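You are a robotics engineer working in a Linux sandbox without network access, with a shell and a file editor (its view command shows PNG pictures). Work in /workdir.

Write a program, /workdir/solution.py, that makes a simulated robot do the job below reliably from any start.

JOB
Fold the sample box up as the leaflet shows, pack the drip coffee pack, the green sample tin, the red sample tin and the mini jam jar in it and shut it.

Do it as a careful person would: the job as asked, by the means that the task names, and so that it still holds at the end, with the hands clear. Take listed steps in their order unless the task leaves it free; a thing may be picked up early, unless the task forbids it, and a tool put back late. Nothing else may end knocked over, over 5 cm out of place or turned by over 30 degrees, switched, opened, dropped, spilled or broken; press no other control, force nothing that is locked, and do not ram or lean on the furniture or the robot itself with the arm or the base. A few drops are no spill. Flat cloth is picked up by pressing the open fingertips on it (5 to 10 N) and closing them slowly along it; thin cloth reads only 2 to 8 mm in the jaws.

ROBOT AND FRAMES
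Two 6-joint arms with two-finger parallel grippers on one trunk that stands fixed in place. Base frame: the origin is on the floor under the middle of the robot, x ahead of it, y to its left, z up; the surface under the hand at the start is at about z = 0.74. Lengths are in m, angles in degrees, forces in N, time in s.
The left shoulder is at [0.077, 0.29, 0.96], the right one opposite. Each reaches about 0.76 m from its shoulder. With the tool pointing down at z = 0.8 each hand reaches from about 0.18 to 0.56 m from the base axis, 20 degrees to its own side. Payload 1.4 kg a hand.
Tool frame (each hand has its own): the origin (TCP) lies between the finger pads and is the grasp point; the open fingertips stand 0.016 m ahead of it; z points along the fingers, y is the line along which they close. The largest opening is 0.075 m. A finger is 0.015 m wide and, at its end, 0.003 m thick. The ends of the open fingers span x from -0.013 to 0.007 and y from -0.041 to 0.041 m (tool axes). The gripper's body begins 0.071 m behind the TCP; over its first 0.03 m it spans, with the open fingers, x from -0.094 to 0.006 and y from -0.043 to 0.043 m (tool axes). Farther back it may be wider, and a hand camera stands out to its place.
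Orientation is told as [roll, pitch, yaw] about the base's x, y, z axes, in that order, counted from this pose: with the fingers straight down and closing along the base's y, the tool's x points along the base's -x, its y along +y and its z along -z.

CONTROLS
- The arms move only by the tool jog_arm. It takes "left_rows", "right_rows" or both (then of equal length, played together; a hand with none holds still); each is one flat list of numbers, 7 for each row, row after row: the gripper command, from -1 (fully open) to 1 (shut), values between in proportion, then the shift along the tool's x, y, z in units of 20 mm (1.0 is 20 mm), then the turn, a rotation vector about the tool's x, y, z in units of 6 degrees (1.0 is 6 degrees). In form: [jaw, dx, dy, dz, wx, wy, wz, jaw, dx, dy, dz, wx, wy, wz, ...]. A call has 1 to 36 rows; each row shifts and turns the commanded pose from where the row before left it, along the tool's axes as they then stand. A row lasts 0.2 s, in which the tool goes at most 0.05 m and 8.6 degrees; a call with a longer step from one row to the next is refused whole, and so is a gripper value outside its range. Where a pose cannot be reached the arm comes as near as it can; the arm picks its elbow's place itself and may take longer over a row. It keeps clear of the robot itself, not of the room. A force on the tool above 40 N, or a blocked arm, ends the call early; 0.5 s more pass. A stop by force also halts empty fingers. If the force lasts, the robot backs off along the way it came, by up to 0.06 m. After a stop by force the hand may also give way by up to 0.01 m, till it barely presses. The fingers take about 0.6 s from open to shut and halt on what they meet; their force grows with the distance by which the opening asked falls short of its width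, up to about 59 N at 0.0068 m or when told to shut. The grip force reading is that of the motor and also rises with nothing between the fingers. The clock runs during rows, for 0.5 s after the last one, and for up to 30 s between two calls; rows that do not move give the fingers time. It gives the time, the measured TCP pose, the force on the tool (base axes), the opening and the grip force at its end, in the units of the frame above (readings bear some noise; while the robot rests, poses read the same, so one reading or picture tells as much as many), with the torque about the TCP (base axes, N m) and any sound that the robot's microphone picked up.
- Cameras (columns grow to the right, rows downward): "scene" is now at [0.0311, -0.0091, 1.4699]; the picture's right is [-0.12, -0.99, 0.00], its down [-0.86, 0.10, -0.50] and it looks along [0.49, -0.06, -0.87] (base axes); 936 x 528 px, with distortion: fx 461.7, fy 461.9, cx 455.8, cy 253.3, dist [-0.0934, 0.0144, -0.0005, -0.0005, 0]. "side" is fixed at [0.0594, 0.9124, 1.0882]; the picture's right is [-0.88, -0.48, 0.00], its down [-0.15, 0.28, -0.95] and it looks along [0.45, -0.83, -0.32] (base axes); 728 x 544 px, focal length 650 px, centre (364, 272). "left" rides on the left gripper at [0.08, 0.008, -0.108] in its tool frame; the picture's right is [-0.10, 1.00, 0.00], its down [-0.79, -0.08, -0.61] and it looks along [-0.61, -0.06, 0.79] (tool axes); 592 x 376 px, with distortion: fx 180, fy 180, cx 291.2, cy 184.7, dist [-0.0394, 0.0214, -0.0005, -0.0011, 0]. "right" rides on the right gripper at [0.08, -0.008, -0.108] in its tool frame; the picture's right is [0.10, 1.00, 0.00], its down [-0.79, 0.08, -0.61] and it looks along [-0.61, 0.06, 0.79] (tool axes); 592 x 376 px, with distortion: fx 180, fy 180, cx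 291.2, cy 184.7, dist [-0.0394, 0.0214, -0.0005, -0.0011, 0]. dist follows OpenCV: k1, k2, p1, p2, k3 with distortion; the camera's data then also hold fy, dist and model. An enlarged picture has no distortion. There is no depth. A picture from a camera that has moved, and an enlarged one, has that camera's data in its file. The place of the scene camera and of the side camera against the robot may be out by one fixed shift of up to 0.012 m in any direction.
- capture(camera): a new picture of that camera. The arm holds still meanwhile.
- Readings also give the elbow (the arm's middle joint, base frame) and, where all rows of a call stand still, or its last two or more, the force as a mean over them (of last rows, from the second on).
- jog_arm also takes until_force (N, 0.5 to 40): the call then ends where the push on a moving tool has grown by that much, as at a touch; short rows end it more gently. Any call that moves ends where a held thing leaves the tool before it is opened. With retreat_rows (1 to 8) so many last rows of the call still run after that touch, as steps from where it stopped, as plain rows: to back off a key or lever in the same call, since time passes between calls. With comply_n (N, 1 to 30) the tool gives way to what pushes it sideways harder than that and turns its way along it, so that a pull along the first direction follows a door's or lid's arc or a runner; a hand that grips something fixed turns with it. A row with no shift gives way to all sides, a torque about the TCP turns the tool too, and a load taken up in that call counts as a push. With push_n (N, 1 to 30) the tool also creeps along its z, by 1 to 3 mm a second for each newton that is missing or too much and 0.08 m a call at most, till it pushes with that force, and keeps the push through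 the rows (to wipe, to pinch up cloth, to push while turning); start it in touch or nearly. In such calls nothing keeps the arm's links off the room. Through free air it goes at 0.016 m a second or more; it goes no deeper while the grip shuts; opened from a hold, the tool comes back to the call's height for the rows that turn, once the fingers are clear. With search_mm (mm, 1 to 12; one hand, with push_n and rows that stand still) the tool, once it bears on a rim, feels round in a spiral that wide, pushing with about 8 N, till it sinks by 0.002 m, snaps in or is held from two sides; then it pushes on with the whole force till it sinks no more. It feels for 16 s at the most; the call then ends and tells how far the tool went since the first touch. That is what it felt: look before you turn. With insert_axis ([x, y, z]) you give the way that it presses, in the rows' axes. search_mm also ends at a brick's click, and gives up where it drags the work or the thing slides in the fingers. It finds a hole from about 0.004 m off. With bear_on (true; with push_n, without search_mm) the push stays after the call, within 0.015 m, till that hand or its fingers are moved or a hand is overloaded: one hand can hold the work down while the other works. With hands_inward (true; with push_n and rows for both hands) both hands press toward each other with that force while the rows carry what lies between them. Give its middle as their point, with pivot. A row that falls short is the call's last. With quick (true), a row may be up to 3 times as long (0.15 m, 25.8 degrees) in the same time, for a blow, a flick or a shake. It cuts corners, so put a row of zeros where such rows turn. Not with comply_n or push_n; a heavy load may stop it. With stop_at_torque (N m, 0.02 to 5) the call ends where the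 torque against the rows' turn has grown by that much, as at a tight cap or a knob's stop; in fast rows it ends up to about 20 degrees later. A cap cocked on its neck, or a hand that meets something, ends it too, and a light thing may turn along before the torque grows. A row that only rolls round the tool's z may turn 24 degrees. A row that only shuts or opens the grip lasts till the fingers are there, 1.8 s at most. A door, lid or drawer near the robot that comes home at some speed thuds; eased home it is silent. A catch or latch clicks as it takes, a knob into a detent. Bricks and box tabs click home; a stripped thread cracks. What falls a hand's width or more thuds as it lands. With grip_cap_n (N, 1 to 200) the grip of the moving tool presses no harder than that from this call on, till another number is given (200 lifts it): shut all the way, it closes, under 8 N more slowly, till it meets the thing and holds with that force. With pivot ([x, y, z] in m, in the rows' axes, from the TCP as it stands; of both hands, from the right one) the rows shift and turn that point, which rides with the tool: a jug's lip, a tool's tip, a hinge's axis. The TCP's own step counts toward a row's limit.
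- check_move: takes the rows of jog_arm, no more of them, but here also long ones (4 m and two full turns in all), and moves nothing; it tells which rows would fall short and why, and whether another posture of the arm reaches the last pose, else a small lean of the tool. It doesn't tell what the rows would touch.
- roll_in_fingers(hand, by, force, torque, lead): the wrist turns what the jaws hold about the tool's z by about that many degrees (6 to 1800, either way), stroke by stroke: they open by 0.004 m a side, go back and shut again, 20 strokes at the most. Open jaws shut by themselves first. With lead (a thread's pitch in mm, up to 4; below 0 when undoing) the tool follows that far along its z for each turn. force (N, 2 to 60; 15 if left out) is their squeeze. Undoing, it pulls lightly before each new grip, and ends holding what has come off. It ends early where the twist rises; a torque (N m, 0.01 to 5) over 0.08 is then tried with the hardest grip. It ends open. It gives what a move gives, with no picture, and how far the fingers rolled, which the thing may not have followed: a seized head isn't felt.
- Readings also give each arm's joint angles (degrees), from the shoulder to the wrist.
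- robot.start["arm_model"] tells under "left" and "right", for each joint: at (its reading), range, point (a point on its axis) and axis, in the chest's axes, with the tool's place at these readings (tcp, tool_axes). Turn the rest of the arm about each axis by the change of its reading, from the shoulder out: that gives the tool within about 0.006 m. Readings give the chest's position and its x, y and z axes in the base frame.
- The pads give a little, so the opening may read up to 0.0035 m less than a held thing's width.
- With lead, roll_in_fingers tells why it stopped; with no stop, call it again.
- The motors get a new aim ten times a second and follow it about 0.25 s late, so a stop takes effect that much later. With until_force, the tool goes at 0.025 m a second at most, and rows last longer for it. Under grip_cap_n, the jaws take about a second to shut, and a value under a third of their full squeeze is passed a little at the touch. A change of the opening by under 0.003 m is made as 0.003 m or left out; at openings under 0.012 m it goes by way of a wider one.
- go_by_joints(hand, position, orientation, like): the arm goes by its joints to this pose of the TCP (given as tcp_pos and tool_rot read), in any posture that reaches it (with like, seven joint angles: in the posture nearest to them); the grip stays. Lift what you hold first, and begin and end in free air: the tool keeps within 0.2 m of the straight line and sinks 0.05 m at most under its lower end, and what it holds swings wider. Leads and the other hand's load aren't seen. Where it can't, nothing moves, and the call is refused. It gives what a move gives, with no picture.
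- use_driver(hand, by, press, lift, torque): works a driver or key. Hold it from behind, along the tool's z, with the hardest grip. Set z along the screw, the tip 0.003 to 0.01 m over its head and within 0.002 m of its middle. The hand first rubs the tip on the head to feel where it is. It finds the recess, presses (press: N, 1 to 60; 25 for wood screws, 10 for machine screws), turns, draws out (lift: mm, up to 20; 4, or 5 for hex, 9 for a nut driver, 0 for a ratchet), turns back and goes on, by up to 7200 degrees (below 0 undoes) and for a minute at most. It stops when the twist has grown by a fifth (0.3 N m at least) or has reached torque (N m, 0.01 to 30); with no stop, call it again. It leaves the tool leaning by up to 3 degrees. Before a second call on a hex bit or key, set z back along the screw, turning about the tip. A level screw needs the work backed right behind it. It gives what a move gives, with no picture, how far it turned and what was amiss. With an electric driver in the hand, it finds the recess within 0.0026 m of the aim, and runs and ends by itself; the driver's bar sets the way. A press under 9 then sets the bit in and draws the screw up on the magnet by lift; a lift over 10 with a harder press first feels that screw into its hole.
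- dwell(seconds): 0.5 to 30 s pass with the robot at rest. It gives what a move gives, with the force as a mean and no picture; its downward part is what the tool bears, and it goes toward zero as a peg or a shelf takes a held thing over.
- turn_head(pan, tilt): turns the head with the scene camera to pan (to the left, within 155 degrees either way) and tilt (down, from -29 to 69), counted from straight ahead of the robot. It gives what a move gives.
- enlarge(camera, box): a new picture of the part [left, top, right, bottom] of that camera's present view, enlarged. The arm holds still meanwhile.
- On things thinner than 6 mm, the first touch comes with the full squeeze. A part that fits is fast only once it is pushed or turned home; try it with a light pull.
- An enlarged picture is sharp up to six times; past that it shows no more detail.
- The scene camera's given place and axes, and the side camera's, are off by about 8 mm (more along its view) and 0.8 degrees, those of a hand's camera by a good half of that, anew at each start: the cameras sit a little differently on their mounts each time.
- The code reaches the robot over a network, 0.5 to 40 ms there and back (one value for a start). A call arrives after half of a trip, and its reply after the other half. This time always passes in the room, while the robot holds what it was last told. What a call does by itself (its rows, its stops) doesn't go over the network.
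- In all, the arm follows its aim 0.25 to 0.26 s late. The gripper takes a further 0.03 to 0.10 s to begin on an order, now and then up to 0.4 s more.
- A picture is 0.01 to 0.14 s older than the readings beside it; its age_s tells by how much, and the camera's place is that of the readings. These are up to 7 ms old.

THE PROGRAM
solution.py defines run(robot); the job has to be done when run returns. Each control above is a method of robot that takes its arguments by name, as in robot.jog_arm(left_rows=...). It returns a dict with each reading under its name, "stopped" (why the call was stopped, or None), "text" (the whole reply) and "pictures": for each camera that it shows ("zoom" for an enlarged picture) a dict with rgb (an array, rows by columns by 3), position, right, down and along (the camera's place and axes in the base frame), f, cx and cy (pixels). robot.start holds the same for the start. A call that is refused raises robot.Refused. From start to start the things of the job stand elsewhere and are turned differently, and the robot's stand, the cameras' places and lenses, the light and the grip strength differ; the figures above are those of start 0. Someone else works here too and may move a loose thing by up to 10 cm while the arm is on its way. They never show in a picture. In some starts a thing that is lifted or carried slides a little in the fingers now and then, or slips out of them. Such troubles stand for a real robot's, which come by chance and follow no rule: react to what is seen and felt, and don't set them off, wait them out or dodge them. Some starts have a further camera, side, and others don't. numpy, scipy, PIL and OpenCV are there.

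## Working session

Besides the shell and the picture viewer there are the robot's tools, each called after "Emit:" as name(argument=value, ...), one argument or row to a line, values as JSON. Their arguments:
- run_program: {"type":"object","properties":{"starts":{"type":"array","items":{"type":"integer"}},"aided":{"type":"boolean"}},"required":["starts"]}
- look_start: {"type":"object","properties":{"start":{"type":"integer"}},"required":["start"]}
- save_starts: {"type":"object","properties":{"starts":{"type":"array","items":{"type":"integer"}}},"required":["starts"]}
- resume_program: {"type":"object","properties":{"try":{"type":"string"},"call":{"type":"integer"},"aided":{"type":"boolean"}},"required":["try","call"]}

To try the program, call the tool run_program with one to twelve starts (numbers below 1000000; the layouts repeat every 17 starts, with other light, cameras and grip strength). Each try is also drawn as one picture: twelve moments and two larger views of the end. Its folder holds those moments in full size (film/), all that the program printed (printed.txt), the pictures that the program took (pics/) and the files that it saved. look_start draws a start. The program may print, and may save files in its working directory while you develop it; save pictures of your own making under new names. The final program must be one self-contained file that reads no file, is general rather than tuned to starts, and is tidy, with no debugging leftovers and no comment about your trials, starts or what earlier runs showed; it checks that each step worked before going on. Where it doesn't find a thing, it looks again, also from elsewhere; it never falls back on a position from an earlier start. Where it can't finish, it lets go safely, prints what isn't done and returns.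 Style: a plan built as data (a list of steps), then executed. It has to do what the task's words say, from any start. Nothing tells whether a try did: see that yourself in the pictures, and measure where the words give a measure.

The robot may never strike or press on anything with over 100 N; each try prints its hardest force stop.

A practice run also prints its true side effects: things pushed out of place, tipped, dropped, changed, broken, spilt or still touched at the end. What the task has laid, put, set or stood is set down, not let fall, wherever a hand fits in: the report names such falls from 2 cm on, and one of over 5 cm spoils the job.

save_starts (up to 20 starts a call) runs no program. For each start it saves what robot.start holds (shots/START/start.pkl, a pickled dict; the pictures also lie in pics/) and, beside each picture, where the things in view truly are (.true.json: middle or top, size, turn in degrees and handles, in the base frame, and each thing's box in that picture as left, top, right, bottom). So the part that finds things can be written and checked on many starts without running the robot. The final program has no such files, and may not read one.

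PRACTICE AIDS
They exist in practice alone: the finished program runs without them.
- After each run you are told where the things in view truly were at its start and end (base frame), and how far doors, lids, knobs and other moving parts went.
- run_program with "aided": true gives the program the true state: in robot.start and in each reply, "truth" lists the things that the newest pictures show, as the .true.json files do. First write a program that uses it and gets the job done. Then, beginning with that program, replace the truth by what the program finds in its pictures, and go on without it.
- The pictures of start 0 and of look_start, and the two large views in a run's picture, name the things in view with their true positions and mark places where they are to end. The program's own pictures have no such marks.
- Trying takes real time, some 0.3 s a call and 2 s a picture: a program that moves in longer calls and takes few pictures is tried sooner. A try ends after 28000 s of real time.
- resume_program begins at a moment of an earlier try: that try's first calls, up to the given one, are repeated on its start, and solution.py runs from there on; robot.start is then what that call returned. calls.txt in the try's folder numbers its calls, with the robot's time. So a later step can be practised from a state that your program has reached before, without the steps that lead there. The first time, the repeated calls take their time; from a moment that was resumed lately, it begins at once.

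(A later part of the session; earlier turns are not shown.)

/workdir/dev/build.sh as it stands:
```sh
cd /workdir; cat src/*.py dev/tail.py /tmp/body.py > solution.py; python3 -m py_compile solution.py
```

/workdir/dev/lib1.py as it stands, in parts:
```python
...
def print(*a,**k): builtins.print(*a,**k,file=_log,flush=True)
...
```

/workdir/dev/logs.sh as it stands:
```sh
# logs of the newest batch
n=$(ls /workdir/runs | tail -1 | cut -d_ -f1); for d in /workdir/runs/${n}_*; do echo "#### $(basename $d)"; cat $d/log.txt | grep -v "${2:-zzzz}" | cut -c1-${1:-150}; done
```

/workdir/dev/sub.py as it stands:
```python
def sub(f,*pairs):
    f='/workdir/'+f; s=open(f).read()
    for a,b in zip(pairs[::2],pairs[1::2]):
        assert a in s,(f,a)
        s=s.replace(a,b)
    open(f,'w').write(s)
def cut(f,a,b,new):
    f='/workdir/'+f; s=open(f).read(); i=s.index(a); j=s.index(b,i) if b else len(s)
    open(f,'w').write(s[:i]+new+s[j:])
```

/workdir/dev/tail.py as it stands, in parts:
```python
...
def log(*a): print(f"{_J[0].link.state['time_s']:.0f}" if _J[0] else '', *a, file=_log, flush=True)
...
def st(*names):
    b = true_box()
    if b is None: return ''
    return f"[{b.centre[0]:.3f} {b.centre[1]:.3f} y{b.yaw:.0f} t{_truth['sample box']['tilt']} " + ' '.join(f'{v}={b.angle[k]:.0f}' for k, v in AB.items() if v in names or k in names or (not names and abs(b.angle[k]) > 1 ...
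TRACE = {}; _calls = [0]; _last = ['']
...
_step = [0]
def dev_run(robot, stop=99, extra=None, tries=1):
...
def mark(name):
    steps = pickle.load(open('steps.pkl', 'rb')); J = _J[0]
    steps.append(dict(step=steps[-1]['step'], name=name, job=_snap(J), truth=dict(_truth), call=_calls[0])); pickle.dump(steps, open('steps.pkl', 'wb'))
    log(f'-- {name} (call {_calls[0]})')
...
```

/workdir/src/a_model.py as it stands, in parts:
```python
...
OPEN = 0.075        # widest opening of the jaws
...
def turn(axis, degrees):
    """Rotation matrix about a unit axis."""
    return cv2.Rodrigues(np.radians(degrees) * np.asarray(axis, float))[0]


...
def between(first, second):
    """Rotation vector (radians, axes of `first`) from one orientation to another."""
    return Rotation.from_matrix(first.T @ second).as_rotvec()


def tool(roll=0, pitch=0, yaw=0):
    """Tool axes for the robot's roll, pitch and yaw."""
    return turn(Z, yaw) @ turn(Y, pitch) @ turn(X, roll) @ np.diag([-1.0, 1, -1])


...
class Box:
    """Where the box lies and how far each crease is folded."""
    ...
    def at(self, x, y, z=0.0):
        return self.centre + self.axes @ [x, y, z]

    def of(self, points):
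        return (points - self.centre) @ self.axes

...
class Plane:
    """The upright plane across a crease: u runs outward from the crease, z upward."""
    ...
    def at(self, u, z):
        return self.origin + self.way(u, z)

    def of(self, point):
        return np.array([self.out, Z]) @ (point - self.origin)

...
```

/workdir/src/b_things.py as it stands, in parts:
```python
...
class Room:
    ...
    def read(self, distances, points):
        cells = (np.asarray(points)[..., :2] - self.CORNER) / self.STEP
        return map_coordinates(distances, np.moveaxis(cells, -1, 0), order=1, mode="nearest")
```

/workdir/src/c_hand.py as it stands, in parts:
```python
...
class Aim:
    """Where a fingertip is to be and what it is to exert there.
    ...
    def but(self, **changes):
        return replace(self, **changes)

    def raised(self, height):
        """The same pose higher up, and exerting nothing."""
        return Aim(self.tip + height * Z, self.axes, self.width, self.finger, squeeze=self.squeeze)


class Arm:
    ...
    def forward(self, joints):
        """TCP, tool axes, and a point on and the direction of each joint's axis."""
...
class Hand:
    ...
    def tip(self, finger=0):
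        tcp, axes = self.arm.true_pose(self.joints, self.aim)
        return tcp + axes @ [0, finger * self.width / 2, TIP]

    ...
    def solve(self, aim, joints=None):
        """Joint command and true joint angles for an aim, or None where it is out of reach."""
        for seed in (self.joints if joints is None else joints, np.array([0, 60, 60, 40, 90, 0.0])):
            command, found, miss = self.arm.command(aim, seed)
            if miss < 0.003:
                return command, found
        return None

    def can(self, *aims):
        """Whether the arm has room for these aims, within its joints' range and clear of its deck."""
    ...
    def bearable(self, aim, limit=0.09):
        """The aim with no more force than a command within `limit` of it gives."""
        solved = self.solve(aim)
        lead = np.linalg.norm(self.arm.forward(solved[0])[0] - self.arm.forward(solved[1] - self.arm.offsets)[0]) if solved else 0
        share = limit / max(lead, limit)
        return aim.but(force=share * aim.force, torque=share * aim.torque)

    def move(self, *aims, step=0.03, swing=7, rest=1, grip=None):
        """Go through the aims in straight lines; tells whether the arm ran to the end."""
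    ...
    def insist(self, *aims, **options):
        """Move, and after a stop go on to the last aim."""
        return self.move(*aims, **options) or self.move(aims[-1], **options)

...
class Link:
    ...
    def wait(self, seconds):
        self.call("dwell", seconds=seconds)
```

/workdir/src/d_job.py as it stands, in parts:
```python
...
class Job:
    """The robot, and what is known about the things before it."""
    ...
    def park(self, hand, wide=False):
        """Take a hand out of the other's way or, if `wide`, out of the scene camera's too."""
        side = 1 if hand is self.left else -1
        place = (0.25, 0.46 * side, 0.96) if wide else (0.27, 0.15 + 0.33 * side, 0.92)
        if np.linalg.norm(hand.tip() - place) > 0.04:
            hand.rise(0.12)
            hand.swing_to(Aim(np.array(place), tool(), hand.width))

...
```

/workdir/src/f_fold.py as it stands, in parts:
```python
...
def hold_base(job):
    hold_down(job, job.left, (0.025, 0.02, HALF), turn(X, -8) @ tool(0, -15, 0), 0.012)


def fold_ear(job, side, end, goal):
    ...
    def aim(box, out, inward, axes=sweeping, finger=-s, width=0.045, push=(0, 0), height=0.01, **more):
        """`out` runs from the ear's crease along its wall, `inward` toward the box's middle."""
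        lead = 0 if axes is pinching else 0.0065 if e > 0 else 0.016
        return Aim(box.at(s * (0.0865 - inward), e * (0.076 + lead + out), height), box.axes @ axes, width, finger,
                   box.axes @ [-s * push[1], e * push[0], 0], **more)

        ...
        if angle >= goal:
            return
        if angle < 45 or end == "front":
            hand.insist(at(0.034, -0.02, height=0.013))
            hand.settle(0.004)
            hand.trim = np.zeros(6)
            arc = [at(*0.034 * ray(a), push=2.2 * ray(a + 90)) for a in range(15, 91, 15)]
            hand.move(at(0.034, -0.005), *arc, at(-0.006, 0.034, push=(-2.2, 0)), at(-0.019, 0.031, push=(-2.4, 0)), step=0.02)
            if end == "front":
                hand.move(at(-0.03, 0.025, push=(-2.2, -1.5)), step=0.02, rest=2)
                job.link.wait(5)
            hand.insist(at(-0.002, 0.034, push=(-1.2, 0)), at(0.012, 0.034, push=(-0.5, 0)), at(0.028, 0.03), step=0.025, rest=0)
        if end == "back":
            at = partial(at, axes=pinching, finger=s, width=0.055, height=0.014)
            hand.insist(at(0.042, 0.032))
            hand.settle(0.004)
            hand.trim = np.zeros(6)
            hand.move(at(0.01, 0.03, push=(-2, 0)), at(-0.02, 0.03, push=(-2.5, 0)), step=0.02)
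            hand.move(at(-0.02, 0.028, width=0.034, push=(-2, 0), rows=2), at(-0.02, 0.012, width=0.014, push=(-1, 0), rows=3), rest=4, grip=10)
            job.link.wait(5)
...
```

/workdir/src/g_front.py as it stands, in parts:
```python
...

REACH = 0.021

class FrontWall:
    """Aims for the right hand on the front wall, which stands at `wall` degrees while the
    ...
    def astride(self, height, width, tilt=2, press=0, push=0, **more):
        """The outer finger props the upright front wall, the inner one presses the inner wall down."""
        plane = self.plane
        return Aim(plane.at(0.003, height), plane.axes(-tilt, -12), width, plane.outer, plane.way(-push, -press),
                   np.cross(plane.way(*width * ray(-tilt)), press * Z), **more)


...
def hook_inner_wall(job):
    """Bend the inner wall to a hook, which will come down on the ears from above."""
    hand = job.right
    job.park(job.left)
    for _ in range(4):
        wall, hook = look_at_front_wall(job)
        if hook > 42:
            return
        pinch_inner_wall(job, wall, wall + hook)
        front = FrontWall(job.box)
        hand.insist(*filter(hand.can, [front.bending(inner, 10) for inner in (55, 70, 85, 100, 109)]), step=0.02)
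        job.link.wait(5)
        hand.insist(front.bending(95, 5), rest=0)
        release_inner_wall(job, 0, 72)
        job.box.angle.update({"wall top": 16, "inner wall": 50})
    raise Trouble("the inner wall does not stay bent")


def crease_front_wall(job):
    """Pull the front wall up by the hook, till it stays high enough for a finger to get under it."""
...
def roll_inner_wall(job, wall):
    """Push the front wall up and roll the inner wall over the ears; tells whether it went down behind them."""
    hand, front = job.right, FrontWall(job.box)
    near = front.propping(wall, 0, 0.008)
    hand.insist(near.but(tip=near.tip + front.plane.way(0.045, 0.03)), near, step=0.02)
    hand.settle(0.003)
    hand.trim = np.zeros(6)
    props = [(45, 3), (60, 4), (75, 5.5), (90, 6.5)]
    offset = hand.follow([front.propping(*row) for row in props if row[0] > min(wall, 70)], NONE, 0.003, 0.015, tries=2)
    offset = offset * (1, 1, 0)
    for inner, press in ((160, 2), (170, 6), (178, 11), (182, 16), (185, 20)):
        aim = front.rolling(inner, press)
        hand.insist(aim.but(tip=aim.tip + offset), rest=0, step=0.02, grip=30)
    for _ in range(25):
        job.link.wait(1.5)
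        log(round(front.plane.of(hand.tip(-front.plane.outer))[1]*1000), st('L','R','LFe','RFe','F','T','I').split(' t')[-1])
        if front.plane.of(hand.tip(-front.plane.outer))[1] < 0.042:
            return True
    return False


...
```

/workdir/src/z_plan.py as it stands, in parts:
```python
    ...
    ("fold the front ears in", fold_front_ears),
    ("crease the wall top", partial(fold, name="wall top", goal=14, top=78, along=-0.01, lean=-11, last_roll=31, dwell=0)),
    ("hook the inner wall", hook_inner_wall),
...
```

Emit:
resume_program(
  try="127_start1",
  call=397,
  aided=true,
)

```text
start 1: the program ran to its end; ended at 553 s after 10 calls; force stops 0; side effects: sb box is still touched; sb box inner is still touched; picture: runs/128_start1/film.png
truly, at the start (base frame, m): sample box middle [0.365, 0.077, 0.741], turned 9.0 degrees; drip coffee pack middle [0.269, -0.268, 0.754], turned -153.0 degrees; sample box inside top [0.365, 0.079, 0.743], turned 9.0 degrees; sample tin middle [0.543, -0.178, 0.754], turned -13.0 degrees; sample tin middle [0.379, -0.226, 0.754], turned 1.0 degrees; mini jam jar middle [0.284, -0.163, 0.757], turned 156.0 degrees; sample box left side middle [0.255, 0.06, 0.741], turned to 0.0 degrees (shut 90.0, open 0.0); sample box inner wall middle [0.389, -0.082, 0.741], turned to 0.0 degrees (shut 90.0, open 0.0); sample box left front ear middle [0.271, -0.044, 0.741], turned to -0.0 degrees (shut 90.0, open 0.0); sample box left back ear middle [0.239, 0.163, 0.741], turned to 0.0 degrees (shut 90.0, open 0.0); sample box wall top middle [0.385, -0.054, 0.741], turned to -0.0 degrees (shut 90.0, open 0.0); sample box front wall middle [0.381, -0.026, 0.741], turned to -0.0 degrees (shut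 90.0, open 0.0); sample box back wall middle [0.349, 0.18, 0.741], turned to -0.0 degrees (shut 90.0, open 0.0); sample box left lid wing middle [0.234, 0.266, 0.741], turned to 0.0 degrees (shut 90.0, open 0.0); sample box right side middle [0.475, 0.094, 0.741], turned to 0.0 degrees (shut 90.0, open 0.0); sample box lid middle [0.334, 0.278, 0.741], turned to 0.0 degrees (shut 90.0, open 0.0)
truly, at the end (base frame, m): sample box middle [0.408, 0.143, 0.741], turned 6.0 degrees; drip coffee pack middle [0.3, -0.299, 0.754], turned -180.0 degrees; sample box inside top [0.408, 0.145, 0.743], turned 6.0 degrees; sample tin middle [0.552, -0.304, 0.755], turned -13.0 degrees; sample tin middle [0.476, -0.266, 0.755], turned 2.0 degrees; mini jam jar middle [0.396, -0.307, 0.757], turned 156.0 degrees; sample box left front ear middle [0.358, 0.061, 0.769], turned to 89.3 degrees (shut 90.0, open 0.0); sample box wall top middle [0.417, 0.065, 0.794], turned to 44.8 degrees (shut 90.0, open 0.0); sample box front wall middle [0.417, 0.063, 0.767], turned to 88.1 degrees (shut 90.0, open 0.0); sample box inner wall middle [0.415, 0.083, 0.777], turned to 98.1 degrees (shut 90.0, open 0.0); sample box right back ear middle [0.46, 0.223, 0.768], turned to 93.4 degrees (shut 90.0, open 0.0); sample box right side middle [0.496, 0.152, 0.767], turned to 85.8 degrees (shut 90.0, open 0.0); sample box back wall middle [0.397, 0.247, 0.741], turned to 0.0 degrees (shut 90.0, open 0.0); sample box right front ear middle [0.475, 0.074, 0.769], turned to 89.3 degrees (shut 90.0, open 0.0); sample box left back ear middle [0.34, 0.209, 0.768], turned to 94.4 degrees (shut 90.0, open 0.0); sample box left side middle [0.32, 0.133, 0.767], turned to 85.8 degrees (shut 90.0, open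 0.0)
truly, parts that move: sample box left side turns from 90 (shut) to 0 (open) degrees: 0 at the start, 0 to 88.2 on the way, 85.8 at the end; sample box inner wall turns from 90 (shut) to 0 (open) degrees: 0 at the start, 0 to 98.1 on the way, 98.1 at the end; sample box left front ear turns from 90 (shut) to 0 (open) degrees: -0 at the start, -0.6 to 148.9 on the way, 89.3 at the end; sample box left back ear turns from 90 (shut) to 0 (open) degrees: 0 at the start, 0 to 95 on the way, 94.4 at the end; sample box wall top turns from 90 (shut) to 0 (open) degrees: -0 at the start, -0.1 to 44.8 on the way, 44.8 at the end; sample box front wall turns from 90 (shut) to 0 (open) degrees: -0 at the start, -0.1 to 95.1 on the way, 88.1 at the end; sample box back wall turns from 90 (shut) to 0 (open) degrees: -0 at the start, -0 to -0 on the way, 0 at the end; sample box left lid wing turns from 90 (shut) to 0 (open) degrees: 0 at the start, 0 to 0.1 on the way, 0.1 at the end
```

```bash
cd /workdir; sh dev/logs.sh 135 | sed 's/LFe=/e/;s/ RFe=/,/' | tail -n +4 | grep -v "fit "; grep "^[0-9]* == [6-9] " runs/119_start1/log.txt | cut -c1-100
```

```text
535 55 0 L=87 R=88 e108,108 F=91 T=29 I=80]
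537 54 0 L=88 R=88 e107,108 F=91 T=30 I=81]
539 54 0 L=88 R=88 e107,107 F=91 T=30 I=82]
541 42 0 L=86 R=86 e89,89 F=88 T=44 I=98]
543 42 0 L=86 R=86 e89,89 F=88 T=44 I=98]
545 43 0 L=86 R=86 e89,89 F=88 T=44 I=98]
547 42 0 L=86 R=86 e89,89 F=88 T=45 I=98]
549 42 0 L=86 R=86 e89,89 F=88 T=45 I=98]
551 42 0 L=86 R=86 e89,89 F=88 T=45 I=98]
551 -- caught (call 406)
553 [0.408 0.143 y6 t0 L=86 R=86 e89,89 LBe=94 RBe=93 F=88 T=45 I=98]
143 == 6 fold the right wall up (call 120, real 146) [0.408 0.161 y10 t0 ]
192 == 7 set the box straight (call 154, real 202) [0.386 0.158 y8 t0 R=78]
204 == 8 fold the left wall up (call 165, real 219) [0.405 0.137 y6 t0 R=78]
256 == 9 fold the back ears in (call 199, real 281) [0.402 0.137 y6 t0 L=79 R=77]
```

```bash
cd /workdir; cat > /tmp/body.py <<'E'
TRACE['roll']=('L R LFe RFe F T I',[1,2])
def run(robot):
    def extra(job):
        _step[0]='roll'
        hand, front = job.right, FrontWall(job.box)
        print(job.link.state['right_grasp_force'])
        u,z=front.plane.of(hand.tip(front.plane.outer)); log(u,z, hand.width, job.link.state['right_grasp_force'], job.link.state['right_wrist_force'], hand.aim.force)
        front.plane.origin = front.plane.at(u - 0.003, 0)
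        for tilt,grip,press,push in ((34,12,22,4),(34,12,28,5),(27,14,28,5),(20,14,28,4),(13,14,28,3),(6,14,26,2),(0,14,24,1),(-4,20,15,0)):
            u,z=front.plane.of(hand.tip(front.plane.outer))
            hand.insist(hand.bearable(front.astride(max(z,0.012), hand.width, tilt, press, push, squeeze=OPEN, rows=3)), rest=5, grip=grip, step=0.02)
            log('force', job.link.state['right_wrist_force'])
            if job.link.clicks>1: break
    dev_run(robot,0,extra)
E
sh dev/build.sh
```

```text
(no output)
```

Emit:
resume_program(
  try="128_start1",
  call=406,
  aided=true,
)

```text
start 1: the program ran to its end; ended at 568 s after 8 calls; force stops 0; side effects: sb box is still touched; sb box front is still touched; sb box inner is still touched; picture: runs/129_start1/film.png
truly, at the start (base frame, m): sample box middle [0.365, 0.077, 0.741], turned 9.0 degrees; drip coffee pack middle [0.269, -0.268, 0.754], turned -153.0 degrees; sample box inside top [0.365, 0.079, 0.743], turned 9.0 degrees; sample tin middle [0.543, -0.178, 0.754], turned -13.0 degrees; sample tin middle [0.379, -0.226, 0.754], turned 1.0 degrees; mini jam jar middle [0.284, -0.163, 0.757], turned 156.0 degrees; sample box left side middle [0.255, 0.06, 0.741], turned to 0.0 degrees (shut 90.0, open 0.0); sample box inner wall middle [0.389, -0.082, 0.741], turned to 0.0 degrees (shut 90.0, open 0.0); sample box left front ear middle [0.271, -0.044, 0.741], turned to -0.0 degrees (shut 90.0, open 0.0); sample box left back ear middle [0.239, 0.163, 0.741], turned to 0.0 degrees (shut 90.0, open 0.0); sample box wall top middle [0.385, -0.054, 0.741], turned to -0.0 degrees (shut 90.0, open 0.0); sample box front wall middle [0.381, -0.026, 0.741], turned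 to -0.0 degrees (shut 90.0, open 0.0); sample box back wall middle [0.349, 0.18, 0.741], turned to -0.0 degrees (shut 90.0, open 0.0); sample box left lid wing middle [0.234, 0.266, 0.741], turned to 0.0 degrees (shut 90.0, open 0.0); sample box right side middle [0.475, 0.094, 0.741], turned to 0.0 degrees (shut 90.0, open 0.0); sample box lid middle [0.334, 0.278, 0.741], turned to 0.0 degrees (shut 90.0, open 0.0)
truly, at the end (base frame, m): sample box middle [0.408, 0.143, 0.741], turned 6.0 degrees; drip coffee pack middle [0.3, -0.299, 0.754], turned -180.0 degrees; sample box inside top [0.408, 0.145, 0.743], turned 6.0 degrees; sample tin middle [0.552, -0.304, 0.755], turned -13.0 degrees; sample tin middle [0.476, -0.266, 0.755], turned 2.0 degrees; mini jam jar middle [0.396, -0.307, 0.757], turned 156.0 degrees; sample box left front ear middle [0.358, 0.061, 0.768], turned to 90.0 degrees (shut 90.0, open 0.0); sample box front wall middle [0.417, 0.064, 0.767], turned to 90.5 degrees (shut 90.0, open 0.0); sample box inner wall middle [0.416, 0.073, 0.771], turned to 119.4 degrees (shut 90.0, open 0.0); sample box wall top middle [0.416, 0.068, 0.794], turned to 54.5 degrees (shut 90.0, open 0.0); sample box right back ear middle [0.459, 0.223, 0.768], turned to 93.4 degrees (shut 90.0, open 0.0); sample box right side middle [0.495, 0.152, 0.767], turned to 87.8 degrees (shut 90.0, open 0.0); sample box back wall middle [0.397, 0.247, 0.741], turned to 0.0 degrees (shut 90.0, open 0.0); sample box right front ear middle [0.474, 0.074, 0.768], turned to 90.0 degrees (shut 90.0, open 0.0); sample box left back ear middle [0.341, 0.21, 0.768], turned to 94.4 degrees (shut 90.0, open 0.0); sample box left side middle [0.321, 0.133, 0.767], turned to 87.8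 degrees (shut 90.0, open 0.0)
truly, parts that move: sample box left side turns from 90 (shut) to 0 (open) degrees: 0 at the start, 0 to 88.2 on the way, 87.8 at the end; sample box inner wall turns from 90 (shut) to 0 (open) degrees: 0 at the start, 0 to 119.4 on the way, 119.4 at the end; sample box left front ear turns from 90 (shut) to 0 (open) degrees: -0 at the start, -0 to 108.1 on the way, 90 at the end; sample box left back ear turns from 90 (shut) to 0 (open) degrees: 0 at the start, 0 to 94.4 on the way, 94.4 at the end; sample box wall top turns from 90 (shut) to 0 (open) degrees: -0 at the start, -0 to 57 on the way, 54.5 at the end; sample box front wall turns from 90 (shut) to 0 (open) degrees: -0 at the start, -0 to 91.2 on the way, 90.5 at the end; sample box back wall turns from 90 (shut) to 0 (open) degrees: -0 at the start, -0 to -0 on the way, 0 at the end; sample box left lid wing turns from 90 (shut) to 0 (open) degrees: 0 at the start, 0 to 0 on the way, 0 at the end
5.6
```

```bash
cd /workdir; sh dev/logs.sh 135 | sed 's/LFe=/e/;s/ RFe=/,/' | tail -n +4 | grep -v "fit "
```

```text
551 0.003557127766744304 0.021267247749058638 0.0315 5.6 [1.3, 3.5, 13.1] [ -0.3   3.  -20. ]
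553      r extra [-56  36] [-78  21] w26 g10 [ 3 12] 0 L=86 R=86 e89,89 F=89 T=48 I=102
553 force [0.0, -1.4, 14.1]
555      r extra [-57  36] [-78  22] w26 g10 [ 3 12] 0 L=86 R=86 e89,89 F=89 T=48 I=102
555 force [-0.1, -0.1, 14.8]
557      r extra [-58  31] [-78  21] w22 g14 [ 3 12] 0 L=87 R=87 e90,90 F=89 T=51 I=106
557 force [-0.7, -1.0, 16.3]
559      r extra [-60  26] [-78  19] w19 g12 [ 3 12] 0 L=87 R=87 e90,90 F=89 T=54 I=110
559 force [0.1, -1.4, 16.0]
562      r extra [-63  19] [-78  15] w16 g14 [ 3 12] 0 L=88 R=88 e90,90 F=90 T=57 I=115
562 force [0.9, 0.2, 18.3]
564      r extra [-64   6] [-77   5] w13 g15 [ 3 12] 0 L=88 R=88 e90,90 F=90 T=57 I=118
564 force [0.4, 0.6, 16.1]
566      r extra [-63   6] [-76   6] w13 g16 [ 3 12] 0 L=88 R=88 e90,90 F=90 T=56 I=118
566 force [-0.5, -2.2, 18.6]
568      r extra [-63   7] [-77   7] w14 g18 [ 3 12] 0 L=88 R=88 e90,90 F=90 T=54 I=119
568 force [0.2, -2.5, 13.7]
```

```bash
cd /workdir; cat > /tmp/ed.py <<'E'
exec(open('/workdir/dev/sub.py').read())
sub('src/f_fold.py','''            if end == "front":
                hand.move(at(-0.03, 0.025, push=(-2.2, -1.5)), step=0.02, rest=2)
                job.link.wait(5)
''','''            if end == "front":
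                job.link.wait(5)
''')
sub('src/g_front.py','(55, 70, 85, 100, 109)','(70, 85, 100, 108, 115, 121)','if hook > 42','if hook > 62','REACH = 0.021','REACH = 0.035')
sub('src/z_plan.py','goal=14, top=78, along=-0.01, lean=-11, last_roll=31, dwell=0','goal=42, top=112, along=-0.01, lean=-11, last_roll=31')
E
python3 /tmp/ed.py; grep -n "def length_of" -A6 src/*.py; cat > /tmp/body.py <<'E'
TRACE['crease the wall top']=('F T I',[1,2])
def run(robot):
    dev_run(robot,13)
E
sh dev/build.sh
```

```text
src/a_model.py:136:def length_of(name):
src/a_model.py-137-    """How far a panel, with all that hang from it, reaches out from its crease."""
src/a_model.py-138-    panel = PANELS[name]
src/a_model.py-139-    return max(((PANELS[n].outline - panel.hinge) @ panel.outward).max() for n in carried_by(name))
src/a_model.py-140-
src/a_model.py-141-
src/a_model.py-142-def rim_points(step=0.005):
```

Emit:
resume_program(
  try="129_start1",
  call=241,
  aided=true,
)

```text
start 1: the program ran to its end; ended at 510 s after 149 calls; force stops 0; side effects: none; picture: runs/130_start1/film.png
truly, at the start (base frame, m): sample box middle [0.365, 0.077, 0.741], turned 9.0 degrees; drip coffee pack middle [0.269, -0.268, 0.754], turned -153.0 degrees; sample box inside top [0.365, 0.079, 0.743], turned 9.0 degrees; sample tin middle [0.543, -0.178, 0.754], turned -13.0 degrees; sample tin middle [0.379, -0.226, 0.754], turned 1.0 degrees; mini jam jar middle [0.284, -0.163, 0.757], turned 156.0 degrees; sample box left side middle [0.255, 0.06, 0.741], turned to 0.0 degrees (shut 90.0, open 0.0); sample box inner wall middle [0.389, -0.082, 0.741], turned to 0.0 degrees (shut 90.0, open 0.0); sample box left front ear middle [0.271, -0.044,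 0.741], turned to -0.0 degrees (shut 90.0, open 0.0); sample box left back ear middle [0.239, 0.163, 0.741], turned to 0.0 degrees (shut 90.0, open 0.0); sample box wall top middle [0.385, -0.054, 0.741], turned to -0.0 degrees (shut 90.0, open 0.0); sample box front wall middle [0.381, -0.026, 0.741], turned to -0.0 degrees (shut 90.0, open 0.0); sample box back wall middle [0.349, 0.18, 0.741], turned to -0.0 degrees (shut 90.0, open 0.0); sample box left lid wing middle [0.234, 0.266, 0.741], turned to 0.0 degrees (shut 90.0, open 0.0); sample box right side middle [0.475, 0.094, 0.741], turned to 0.0 degrees (shut 90.0, open 0.0); sample box lid middle [0.334, 0.278, 0.741], turned to 0.0 degrees (shut 90.0, open 0.0)
truly, at the end (base frame, m): sample box middle [0.411, 0.141, 0.742], turned 7.0 degrees; drip coffee pack middle [0.3, -0.299, 0.754], turned -180.0 degrees; sample box inside top [0.41, 0.143, 0.743], turned 7.0 degrees; sample tin middle [0.552, -0.304, 0.755], turned -13.0 degrees; sample tin middle [0.476, -0.266, 0.755], turned 2.0 degrees; mini jam jar middle [0.396, -0.307, 0.757], turned 156.0 degrees; sample box inner wall middle [0.428, -0.001, 0.77], turned to 5.0 degrees (shut 90.0, open 0.0); sample box wall top middle [0.426, 0.011, 0.745], turned to 59.9 degrees (shut 90.0, open 0.0); sample box left front ear middle [0.357, 0.051, 0.772], turned to 75.0 degrees (shut 90.0, open 0.0); sample box front wall middle [0.423, 0.038, 0.742], turned to 0.0 degrees (shut 90.0, open 0.0); sample box right front ear middle [0.485, 0.064, 0.772], turned to 71.1 degrees (shut 90.0, open 0.0); sample box lid flap middle [0.375, 0.437, 0.742], turned to 0.0 degrees (shut 90.0, open 0.0); sample box left side middle [0.319, 0.13, 0.766], turned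 to 77.3 degrees (shut 90.0, open 0.0); sample box left lid wing middle [0.285, 0.334, 0.742], turned to 0.2 degrees (shut 90.0, open 0.0); sample box right side middle [0.502, 0.152, 0.766], turned to 77.8 degrees (shut 90.0, open 0.0); sample box lid middle [0.386, 0.343, 0.741], turned to 0.1 degrees (shut 90.0, open 0.0)
truly, parts that move: sample box left side turns from 90 (shut) to 0 (open) degrees: 0 at the start, 0 to 82.1 on the way, 77.3 at the end; sample box inner wall turns from 90 (shut) to 0 (open) degrees: 0 at the start, 0 to 16.5 on the way, 5 at the end; sample box left front ear turns from 90 (shut) to 0 (open) degrees: -0 at the start, -0.6 to 130.8 on the way, 75 at the end; sample box left back ear turns from 90 (shut) to 0 (open) degrees: 0 at the start, 0 to 95 on the way, 93.7 at the end; sample box wall top turns from 90 (shut) to 0 (open) degrees: -0 at the start, -0.1 to 104 on the way, 59.9 at the end; sample box front wall turns from 90 (shut) to 0 (open) degrees: -0 at the start, -0.1 to 0.2 on the way, 0 at the end; sample box back wall turns from 90 (shut) to 0 (open) degrees: -0 at the start, -0.3 to -0 on the way, -0 at the end; sample box left lid wing turns from 90 (shut) to 0 (open) degrees: 0 at the start, 0 to 0.2 on the way, 0.2 at the end
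```

```bash
cd /workdir; sh dev/logs.sh 135 | sed 's/LFe=/e/;s/ RFe=/,/' | tail -n +3 | grep -v " l \(watch\|stand\)" | awk '!/ l stroke/ || /g[0-9][0-9]/' | cut -c1-115
```

```text
314 == 10 fold the front ears in (call 241, real 2) [0.402 0.137 y6 t0 L=80 R=77 LBe=95 RBe=94]
317   fit [-2.2  0.4] -0 err [ -1.7 -12.8] -0.9  (0.1s)
325   fit [ 3.5 -0. ] 0 err [  1.8 -12.9] -0.8,-1/-0 (0.1s)
340   fit [0.7 0.8] -0 err [  2.5 -13. ] -0.8,75/72 (0.3s)
344   fit [-4.6  1.1] 0 err [ -2.1 -12. ] -0.7 e-1/-1 (0.1s)
359   fit [-0.4 -0.9] -0 err [ -2.4 -12.9] -0.8 e96/76 (0.3s)
364 == 11 crease the wall top (call 281, real 55) [0.402 0.138 y6 t0 L=77 R=78 e76,72 LBe=95 RBe=94]
366   fit [ 2.7 -1.5] -0 err [  0.3 -14.4] -0.9 T=1/-0 e96/76 (0.3s)
373      l stroke [-114    0] [-184   -2] w70 g10 [ 0 12] 0 F=-0 T=0 I=0
379   fit [-0.2  1.2] -0 err [  0.1 -13.2] -0.9 T=7/7 e96/76 (0.3s)
385      l stroke [-115    0] [-184   -2] w69 g11 [ 0 11] 0 F=-0 T=7 I=0
391   fit [ 0.4 -2.6] -0 err [  0.4 -13.9] -1.0 T=12/11 e96/76 (0.3s)
400      l stroke [-115    0] [-183   -2] w68 g13 [ 0 11] 0 F=-0 T=11 I=1
406   fit [-0.3 -2.4] 0 err [  0.1 -14.2] -0.9 T=17/14 e96/76 (0.3s)
413      l stroke [-109    1] [-181    1] w72 g15 [ 0 13] 0 F=-0 T=16 I=3
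419   fit [-0.1 -0.1] -0 err [  0.  -14.4] -1.0 T=23/20 e97/76 (0.3s)
425      l stroke [-105    1] [-177    1] w73 g11 [ 0 14] 0 F=-0 T=21 I=4
431   fit [-0.4  1.7] -0 err [ -0.4 -14.7] -0.1 T=27/24 e97/76 (0.3s)
437      l stroke [-105    1] [-176    1] w71 g12 [ 0 15] 0 F=-0 T=25 I=4
441      l stroke [-114    6] [-148   28] w41 g14 [-2 30] 0 F=-0 T=50 I=16
445   fit [-0.5 18.4] 0 err [  1.1 -14.3] 0.0 T=29/25 e97/75 (0.3s)
449   fit [-0.6 -0.4] 0 err [  0.5 -14.6] 0.1 e97/75 (0.1s)
450      l steer_ [ 1 27] [ 1 27] w42 g0 [-1 15] 0 F=-0 T=25 I=4
455      l steer_ [-1 28] [-1 28] w2 g19 [ 0 15] 0 F=0 T=25 I=4
456      l steer_ [-17  30] [-17  30] w2 g19 [3 0] 1 F=0 T=25 I=4
458      l steer_ [-18  62] [-18  62] w40 g0 [3 0] 0 F=0 T=25 I=4
459   fit [0.6 3.3] 0 err [  0.1 -14.8] -0.7 e96/75 (0.1s)
462   fit [-0.3  0.1] -0 err [ -0.2 -14.6] -0.8 T=28/25 e97/75 (0.3s)
482   fit [-0.7 -0.4] 0 err [ -0.9 -15. ] -0.7 T=59/55 e97/75 (0.3s)
482 == 12 hook the inner wall (call 372, real 186) [0.404 0.139 y6 t0 L=77 R=78 e75,71 LBe=94 RBe=93 T=55 I=5]
487   fit [-2.4  2.4] -0 err [ -3.2 -12.6] -0.8 F=2/0 I=-1/5 e96/75 (1.2s)
510   fit [6.7 3.6] 1 err [ -3.5 -11. ] -0.6 F=5/0 T=16/60 I=47/5 e97/75 (1.1s)
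510 == 13 close the front wall (call 390, real 217) [0.411 0.141 y7 t0 L=77 R=78 e75,71 LBe=94 RBe=93 T=60 I=5]
```

```bash
cd /workdir; sed -i 's/        log(round(front.plane.of(hand.tip(-front.plane.outer))\[1\]\*1000), st/        if _ % 3 == 0: log(round(front.plane.of(hand.tip(-front.plane.outer))[1]*1000), st/; s/for _ in range(25):/for _ in range(30):/' src/g_front.py; cat > /tmp/body.py <<'E'
TRACE['roll']=('L R LFe RFe F T I',[1,2])
def run(robot):
    def extra(job):
        hold_base(job); wall=crease_front_wall(job); log('wall',wall,st()); mark('roll'); _step[0]='roll'
        c=roll_inner_wall(job, wall); log('caught', c, st()); mark('caught')
    dev_run(robot,13,extra)
E
sh dev/build.sh
```

```text
(no output)
```

Emit:
resume_program(
  try="130_start1",
  call=390,
  aided=true,
)

```text
start 1: the program ran to its end; ended at 615 s after 65 calls; force stops 0; side effects: sb box is still touched; sb box front is still touched; sb box inner is still touched; picture: runs/131_start1/film.png
truly, at the start (base frame, m): sample box middle [0.365, 0.077, 0.741], turned 9.0 degrees; drip coffee pack middle [0.269, -0.268, 0.754], turned -153.0 degrees; sample box inside top [0.365, 0.079, 0.743], turned 9.0 degrees; sample tin middle [0.543, -0.178, 0.754], turned -13.0 degrees; sample tin middle [0.379, -0.226, 0.754], turned 1.0 degrees; mini jam jar middle [0.284, -0.163, 0.757], turned 156.0 degrees; sample box left side middle [0.255, 0.06, 0.741], turned to 0.0 degrees (shut 90.0, open 0.0); sample box inner wall middle [0.389, -0.082, 0.741], turned to 0.0 degrees (shut 90.0, open 0.0); sample box left front ear middle [0.271, -0.044, 0.741], turned to -0.0 degrees (shut 90.0, open 0.0); sample box left back ear middle [0.239,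 0.163, 0.741], turned to 0.0 degrees (shut 90.0, open 0.0); sample box wall top middle [0.385, -0.054, 0.741], turned to -0.0 degrees (shut 90.0, open 0.0); sample box front wall middle [0.381, -0.026, 0.741], turned to -0.0 degrees (shut 90.0, open 0.0); sample box back wall middle [0.349, 0.18, 0.741], turned to -0.0 degrees (shut 90.0, open 0.0); sample box left lid wing middle [0.234, 0.266, 0.741], turned to 0.0 degrees (shut 90.0, open 0.0); sample box right side middle [0.475, 0.094, 0.741], turned to 0.0 degrees (shut 90.0, open 0.0); sample box lid middle [0.334, 0.278, 0.741], turned to 0.0 degrees (shut 90.0, open 0.0)
truly, at the end (base frame, m): sample box middle [0.41, 0.138, 0.741], turned 6.0 degrees; drip coffee pack middle [0.3, -0.299, 0.754], turned -180.0 degrees; sample box inside top [0.41, 0.14, 0.743], turned 6.0 degrees; sample tin middle [0.552, -0.304, 0.755], turned -13.0 degrees; sample tin middle [0.476, -0.266, 0.755], turned 2.0 degrees; mini jam jar middle [0.396, -0.307, 0.757], turned 156.0 degrees; sample box inner wall middle [0.42, 0.054, 0.788], turned to 18.6 degrees (shut 90.0, open 0.0); sample box wall top middle [0.423, 0.027, 0.779], turned to 99.5 degrees (shut 90.0, open 0.0); sample box front wall middle [0.421, 0.042, 0.759], turned to 44.9 degrees (shut 90.0, open 0.0); sample box left front ear middle [0.359, 0.066, 0.767], turned to 109.9 degrees (shut 90.0, open 0.0); sample box right back ear middle [0.461, 0.219, 0.767], turned to 92.7 degrees (shut 90.0, open 0.0); sample box back wall middle [0.399, 0.242, 0.741], turned to 0.0 degrees (shut 90.0, open 0.0); sample box right side middle [0.497, 0.148, 0.767], turned to 88.0 degrees (shut 90.0, open 0.0); sample box left back ear middle [0.343, 0.205, 0.767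], turned to 93.7 degrees (shut 90.0, open 0.0); sample box right front ear middle [0.477, 0.08, 0.767], turned to 110.1 degrees (shut 90.0, open 0.0); sample box left side middle [0.324, 0.129, 0.767], turned to 88.6 degrees (shut 90.0, open 0.0)
truly, parts that move: sample box left side turns from 90 (shut) to 0 (open) degrees: 0 at the start, 0 to 88.7 on the way, 88.6 at the end; sample box inner wall turns from 90 (shut) to 0 (open) degrees: 0 at the start, 0 to 18.6 on the way, 18.6 at the end; sample box left front ear turns from 90 (shut) to 0 (open) degrees: -0 at the start, -0.6 to 130.8 on the way, 109.9 at the end; sample box left back ear turns from 90 (shut) to 0 (open) degrees: 0 at the start, 0 to 95 on the way, 93.7 at the end; sample box wall top turns from 90 (shut) to 0 (open) degrees: -0 at the start, -0.1 to 104 on the way, 99.5 at the end; sample box front wall turns from 90 (shut) to 0 (open) degrees: -0 at the start, -0.1 to 80.1 on the way, 44.9 at the end; sample box back wall turns from 90 (shut) to 0 (open) degrees: -0 at the start, -0.3 to -0 on the way, 0 at the end; sample box left lid wing turns from 90 (shut) to 0 (open) degrees: 0 at the start, 0 to 0.2 on the way, 0.2 at the end
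```

```bash
cd /workdir; sh dev/logs.sh 135 | sed 's/LFe=/e/;s/ RFe=/,/' | tail -n +4 | cut -c1-115
```

```text
513   fit [ 3.5 -2.3] 0 err [ -0.  -13.2] -0.4 T=16/60 I=47/5 e97/75 (0.1s)
518   fit [-3.2 -2.1] -0 err [ -4.2 -11.3] -0.7 F=6/0 T=16/60 I=46/5 e97/75 (1.0s)
540   fit [ 0.1 -4.7] -0 err [ -3.2 -16. ] -0.9 F=26/21 T=16/58 I=44/4 e97/75 (1.0s)
540 wall 26.016345426944877 [0.411 0.137 y7 t0 L=77 R=76 e75,72 LBe=94 RBe=93 F=21 T=58 I=4]
540 -- roll (call 413)
543      r roll_i [-66  65] [-118   11] w75 g0 [ 3 16] 0 L=77 R=76 e75,72 F=21 T=58 I=4
544      r roll_i [-64  64] [-116   10] w75 g0 [ 3 16] 0 L=77 R=76 e75,72 F=21 T=58 I=4
545      r roll_i [-54  80] [-106   25] w75 g0 [ 3 16] 0 L=77 R=76 e75,72 F=39 T=58 I=4
546      r roll_i [-50  84] [-101   29] w75 g0 [ 3 16] 0 L=77 R=75 e75,73 F=46 T=58 I=4
547      r roll_i [-36  92] [-87  37] w75 g0 [ 3 16] 0 L=74 R=71 e83,82 F=71 T=58 I=4
548      r roll_i [-37  92] [-88  37] w75 g0 [ 3 16] 0 L=74 R=71 e83,82 F=71 T=58 I=4
548      r roll_i [-31  93] [-82  38] w75 g0 [ 3 16] 0 L=74 R=71 e90,92 F=80 T=54 I=4
550      r roll_i [-48  77] [-91  37] w58 g19 [ 3 17] 0 L=74 R=72 e80,82 F=64 T=72 I=8
551      r roll_i [-48  68] [-93  36] w56 g26 [ 3 17] 0 L=77 R=75 e88,90 F=58 T=83 I=12
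552      r roll_i [-47  64] [-94  35] w55 g27 [ 3 17] 0 L=79 R=78 e92,95 F=58 T=87 I=13
553      r roll_i [-53  54] [-102   28] w55 g25 [ 3 17] 0 L=89 R=88 e96,97 F=45 T=101 I=16
554      r roll_i [-52  53] [-101   28] w54 g27 [ 3 17] 0 L=89 R=88 e98,99 F=46 T=100 I=18
556 53 0 L=89 R=88 e98,100 F=46 T=100 I=18]
562 53 0 L=89 R=88 e100,101 F=46 T=100 I=18]
568 53 0 L=89 R=88 e102,103 F=46 T=100 I=18]
574 53 0 L=89 R=88 e103,104 F=45 T=100 I=18]
580 53 0 L=89 R=88 e104,105 F=45 T=100 I=18]
586 53 0 L=89 R=88 e105,106 F=45 T=100 I=18]
592 52 0 L=89 R=88 e106,107 F=45 T=100 I=18]
599 52 0 L=89 R=88 e107,108 F=45 T=100 I=18]
605 52 0 L=89 R=88 e108,109 F=45 T=100 I=18]
611 52 0 L=89 R=88 e109,110 F=45 T=100 I=19]
615 caught False [0.410 0.138 y6 t0 L=89 R=88 e110,110 LBe=94 RBe=93 F=45 T=100 I=19]
615 -- caught (call 455)
```

```bash
cd /workdir; sed -n '/^class Box/,$p' src/a_model.py; cat src/d_job.py | sed -n 1,95p; grep -n "check_move" -r dev/*.py | head -5
```

```text
class Box:
    """Where the box lies and how far each crease is folded."""

    def __init__(self, place, yaw, angle=None):
        self.centre = np.r_[place[:2], TABLE + HALF]
        self.yaw = yaw
        self.angle = dict(angle or dict.fromkeys(NAMES, 0.0))

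    def copy(self):
        return Box(self.centre, self.yaw, self.angle)

    @property
    def axes(self):
        return turn(Z, self.yaw)

    def near(self, other, distance, degrees):
        return np.linalg.norm(self.centre - other.centre) < distance and abs(self.yaw - other.yaw) < degrees

    def at(self, x, y, z=0.0):
        return self.centre + self.axes @ [x, y, z]

    def of(self, points):
        return (points - self.centre) @ self.axes

    def frames(self):
        """Rotation and shift of each panel, from the flat blank to the base frame."""
        found = {"base": (self.axes, self.centre)}
        for name in NAMES[1:]:
            panel = PANELS[name]
            axes, shift = found[panel.parent]
            fold = turn(panel.axis, self.angle[name])
            found[name] = axes @ fold, shift + axes @ (panel.hinge - fold @ panel.hinge)
        return np.array([f[0] for f in found.values()]), np.array([f[1] for f in found.values()])

    def outlines(self):
        return [p.outline @ axes.T + shift for p, axes, shift in zip(PANELS.values(), *self.frames())]


def first_hit(frames, eye, points, skip):
    """For the rays from `eye` through `points`: how far behind each point the nearest
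    panel other than `skip` lies (inf for none), and that panel's index."""
    rays = points - eye
    far = np.linalg.norm(rays, axis=1)
    depth = np.full((len(NAMES), len(points)), np.inf)
    for i, (panel, axes, shift) in enumerate(zip(PANELS.values(), *frames)):
        start, way = (eye - shift) @ axes, rays @ axes
        share = -start[2] / np.where(np.abs(way[:, 2]) < 1e-9, 1e-9, way[:, 2])
        hit = (share > 0) & (skip != i) & panel.holds(start + share[:, None] * way)
        depth[i, hit] = (share[hit] - 1) * far[hit]
    return depth.min(0), depth.argmin(0)



class Plane:
    """The upright plane across a crease: u runs outward from the crease, z upward."""

    def __init__(self, box, name, along=0.0):
        panel = PANELS[name]
        self.origin = box.at(*(panel.hinge + along * np.abs(panel.axis)))
        self.out = box.axes @ panel.outward
        self.outer = int(panel.outward.sum())     # the finger on the outer side

    def way(self, u, z):
        return u * self.out + z * Z

    def at(self, u, z):
        return self.origin + self.way(u, z)

    def of(self, point):
        return np.array([self.out, Z]) @ (point - self.origin)

    def axes(self, roll, lean=0):
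        """Tool axes for closing in the plane; roll lifts the outer finger, lean tips the hand sideways."""
        across = self.outer * self.out
        return turn(np.cross(self.out, Z), roll) @ np.c_[np.cross(Z, across), across, -Z] @ turn(Y, lean)

# ------------------------------------------------------------------ looking at the work

class Job:
    """The robot, and what is known about the things before it."""

    def __init__(self, robot):
        self.link = Link(robot)
        self.left, self.right = self.hands = [Hand(self.link, name) for name in HANDS]
        self.box = Box((0.4, 0.15), 0)
        self.samples = samples()
        self.head_error = (NONE, NONE)
        self.table = self.room = self.pan = self.station = None

    def park(self, hand, wide=False):
        """Take a hand out of the other's way or, if `wide`, out of the scene camera's too."""
        side = 1 if hand is self.left else -1
        place = (0.25, 0.46 * side, 0.96) if wide else (0.27, 0.15 + 0.33 * side, 0.92)
        if np.linalg.norm(hand.tip() - place) > 0.04:
            hand.rise(0.12)
            hand.swing_to(Aim(np.array(place), tool(), hand.width))

    def clear_hands(self):
        """Stop pressing, let go, draw the fingers back and take both hands away."""
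        for hand in self.hands:
            with suppress(Trouble, self.link.robot.Refused):
                hand.trim = np.zeros(6)
                free = hand.here(width=min(OPEN, hand.width + 0.02), rows=4)
                hand.insist(free, hand.drawn_in(free.but(tip=free.tip - 0.04 * free.axes[:, 2] + 0.02 * Z)))
            with suppress(Trouble, self.link.robot.Refused):
                self.park(hand, wide=True)

    def overview(self):
        """A picture of the scene camera, whose own error is taken out."""
        view = View(self.link.picture("scene"), self.table)
        view.nudge(*self.head_error)
        view.sway = (0.004, 0.2)
        for solid in self.left.solids() + self.right.solids():
            view.hide(solid, 2)
        self.table = view.classify().table
        return view

    def look(self, hand):
        """A picture of one hand's camera, with the other hand left out."""
        return hand.look((self.right if hand is self.left else self.left).solids())

    def stand_back(self):
        """A picture of the scene camera with both hands out of its way."""
        for hand in self.hands:
            self.park(hand, wide=True)
        return self.overview()

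    def watch(self, hand, pose, unsure=()):
        """Bring a hand to the aim `pose(box)` and measure the box and the `unsure` creases from there."""
        for attempt in range(4):
            hand.travel(hand.drawn_in(pose(self.box).raised(0.02 * (attempt % 2))))
            found = fit_box([self.overview(), self.look(hand)], self.box, unsure)
            if found:
                shifted = np.linalg.norm(pose(found).tip - pose(self.box).tip) > 0.03
                self.box = found
                if not shifted:
                    return
            elif attempt:
                self.park(hand, wide=True)
                self.box = fit_box([self.overview()], self.box, unsure) or self.box
        raise Trouble("the box is lost from sight")


def find_blank(job):
    """Find the flat blank; its place in the scene picture fixes the common frame."""
    for job.pan in (8, 25, -8):
        job.link.call("turn_head", pan=job.pan, tilt=62)
        view = job.stand_back()
        eye, axes = view.eye, view.axes
        search_box(view, job.box, range(-180, 180, 4))
        view.sway = (0.008, 0.8)
        (share,), (count,) = refine([view], job.box, (11, 7, 3, 3))
        if share > 0.7 and count > 120:
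            job.head_error = (view.eye - eye, axes @ between(axes, view.axes))
            job.room = Room(view)
            return
    raise Trouble("the flat box is not to be seen")


def calibrate(job, side):
    """Calibrate one arm by pictures of the flat blank from several postures."""
    hand = getattr(job, side)
    y = job.box.centre[1]
    if hand is job.left:
        y = np.clip(y, 0.08, 0.25)
        poses = [(0.40, y + 0.05, tool(0, -10, 0)), (0.39, y + 0.12, tool(30, -15, 0)),
                 (0.39, y - 0.04, tool(-35, -15, 0)), (0.37, y + 0.12, tool(0, -10, 80)),
                 (0.36, y, turn(Y, 25) @ tool(0, -10, -90)), (0.44, y + 0.08, turn(Y, -30) @ tool(0, 0, -90)),
                 (0.38, y + 0.15, tool(0, -5, -60))]
    else:
```

```bash
cd /workdir; cat > /tmp/body.py <<'E'
def rows_to(hand, aims):
    tcp, axes = hand.target; rows=[]; joints=hand.joints
    for aim in aims:
        s=hand.solve(aim, joints)
        if s is None: return None
        joints=s[1]; g,ga,_,_=hand.arm.forward(s[0]); spin=between(axes,ga)
        rows+= [aim.jaw, *(axes.T@(g-tcp)/0.02), *(np.degrees(spin)/6)]; tcp,axes=g,ga
    return [float(v) for v in rows]
def run(robot):
    job=Job(robot); _J[0]=job
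    for h in job.hands: job.park(h)
    box=Box((0.405,0.14),0); shown=0
    for xr,lean,tr in ((-0.02,-12,0),(-0.02,-25,0),(-0.045,-25,0),(-0.045,-35,0),(0.05,0,0),(0.03,-12,0)):
        plane=Plane(box,'front wall',xr)
        ra=Aim(plane.at(0.003,0.004),plane.axes(-tr,lean),0.011,plane.outer)
        rr=rows_to(job.right,[ra.raised(0.05),ra,ra])
        out=[]
        xl=0.07 if xr<0 else -0.07
        for yaw in (90,-90,45,-45):
            line=''
            for tilt in (0,15,30):
                for pitch in ((-12,0,10) if xr<0 else (-30,-20,-10)):
                    la=Aim(box.at(xl,-0.074,0.055), box.axes@turn(X,-tilt)@turn(Y,pitch)@tool(0,0,yaw),0.0,0,force=-22*Z)
                    lr=rows_to(job.left,[la.raised(0.06).but(tip=la.tip+(0,0.1,0.06)),la.raised(0.01),la]) if job.left.can(la) else None
                    if lr is None or rr is None: line+='-'; continue
                    r=robot.check_move(left_rows=lr,right_rows=rr); t=r['text']
                    if shown<2 and ('meet' in t)==bool(shown): log(t[:300]); shown+=1
                    line+='x' if 'other arm' in t else 'r' if 'row' in t.lower() and 'all' not in t.lower() else 'O'
                line+=' '
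            out.append(f'{yaw}: {line}')
        log(xr,lean,job.right.can(ra),' | '.join(out))
E
sh dev/build.sh
```

```text
(no output)
```

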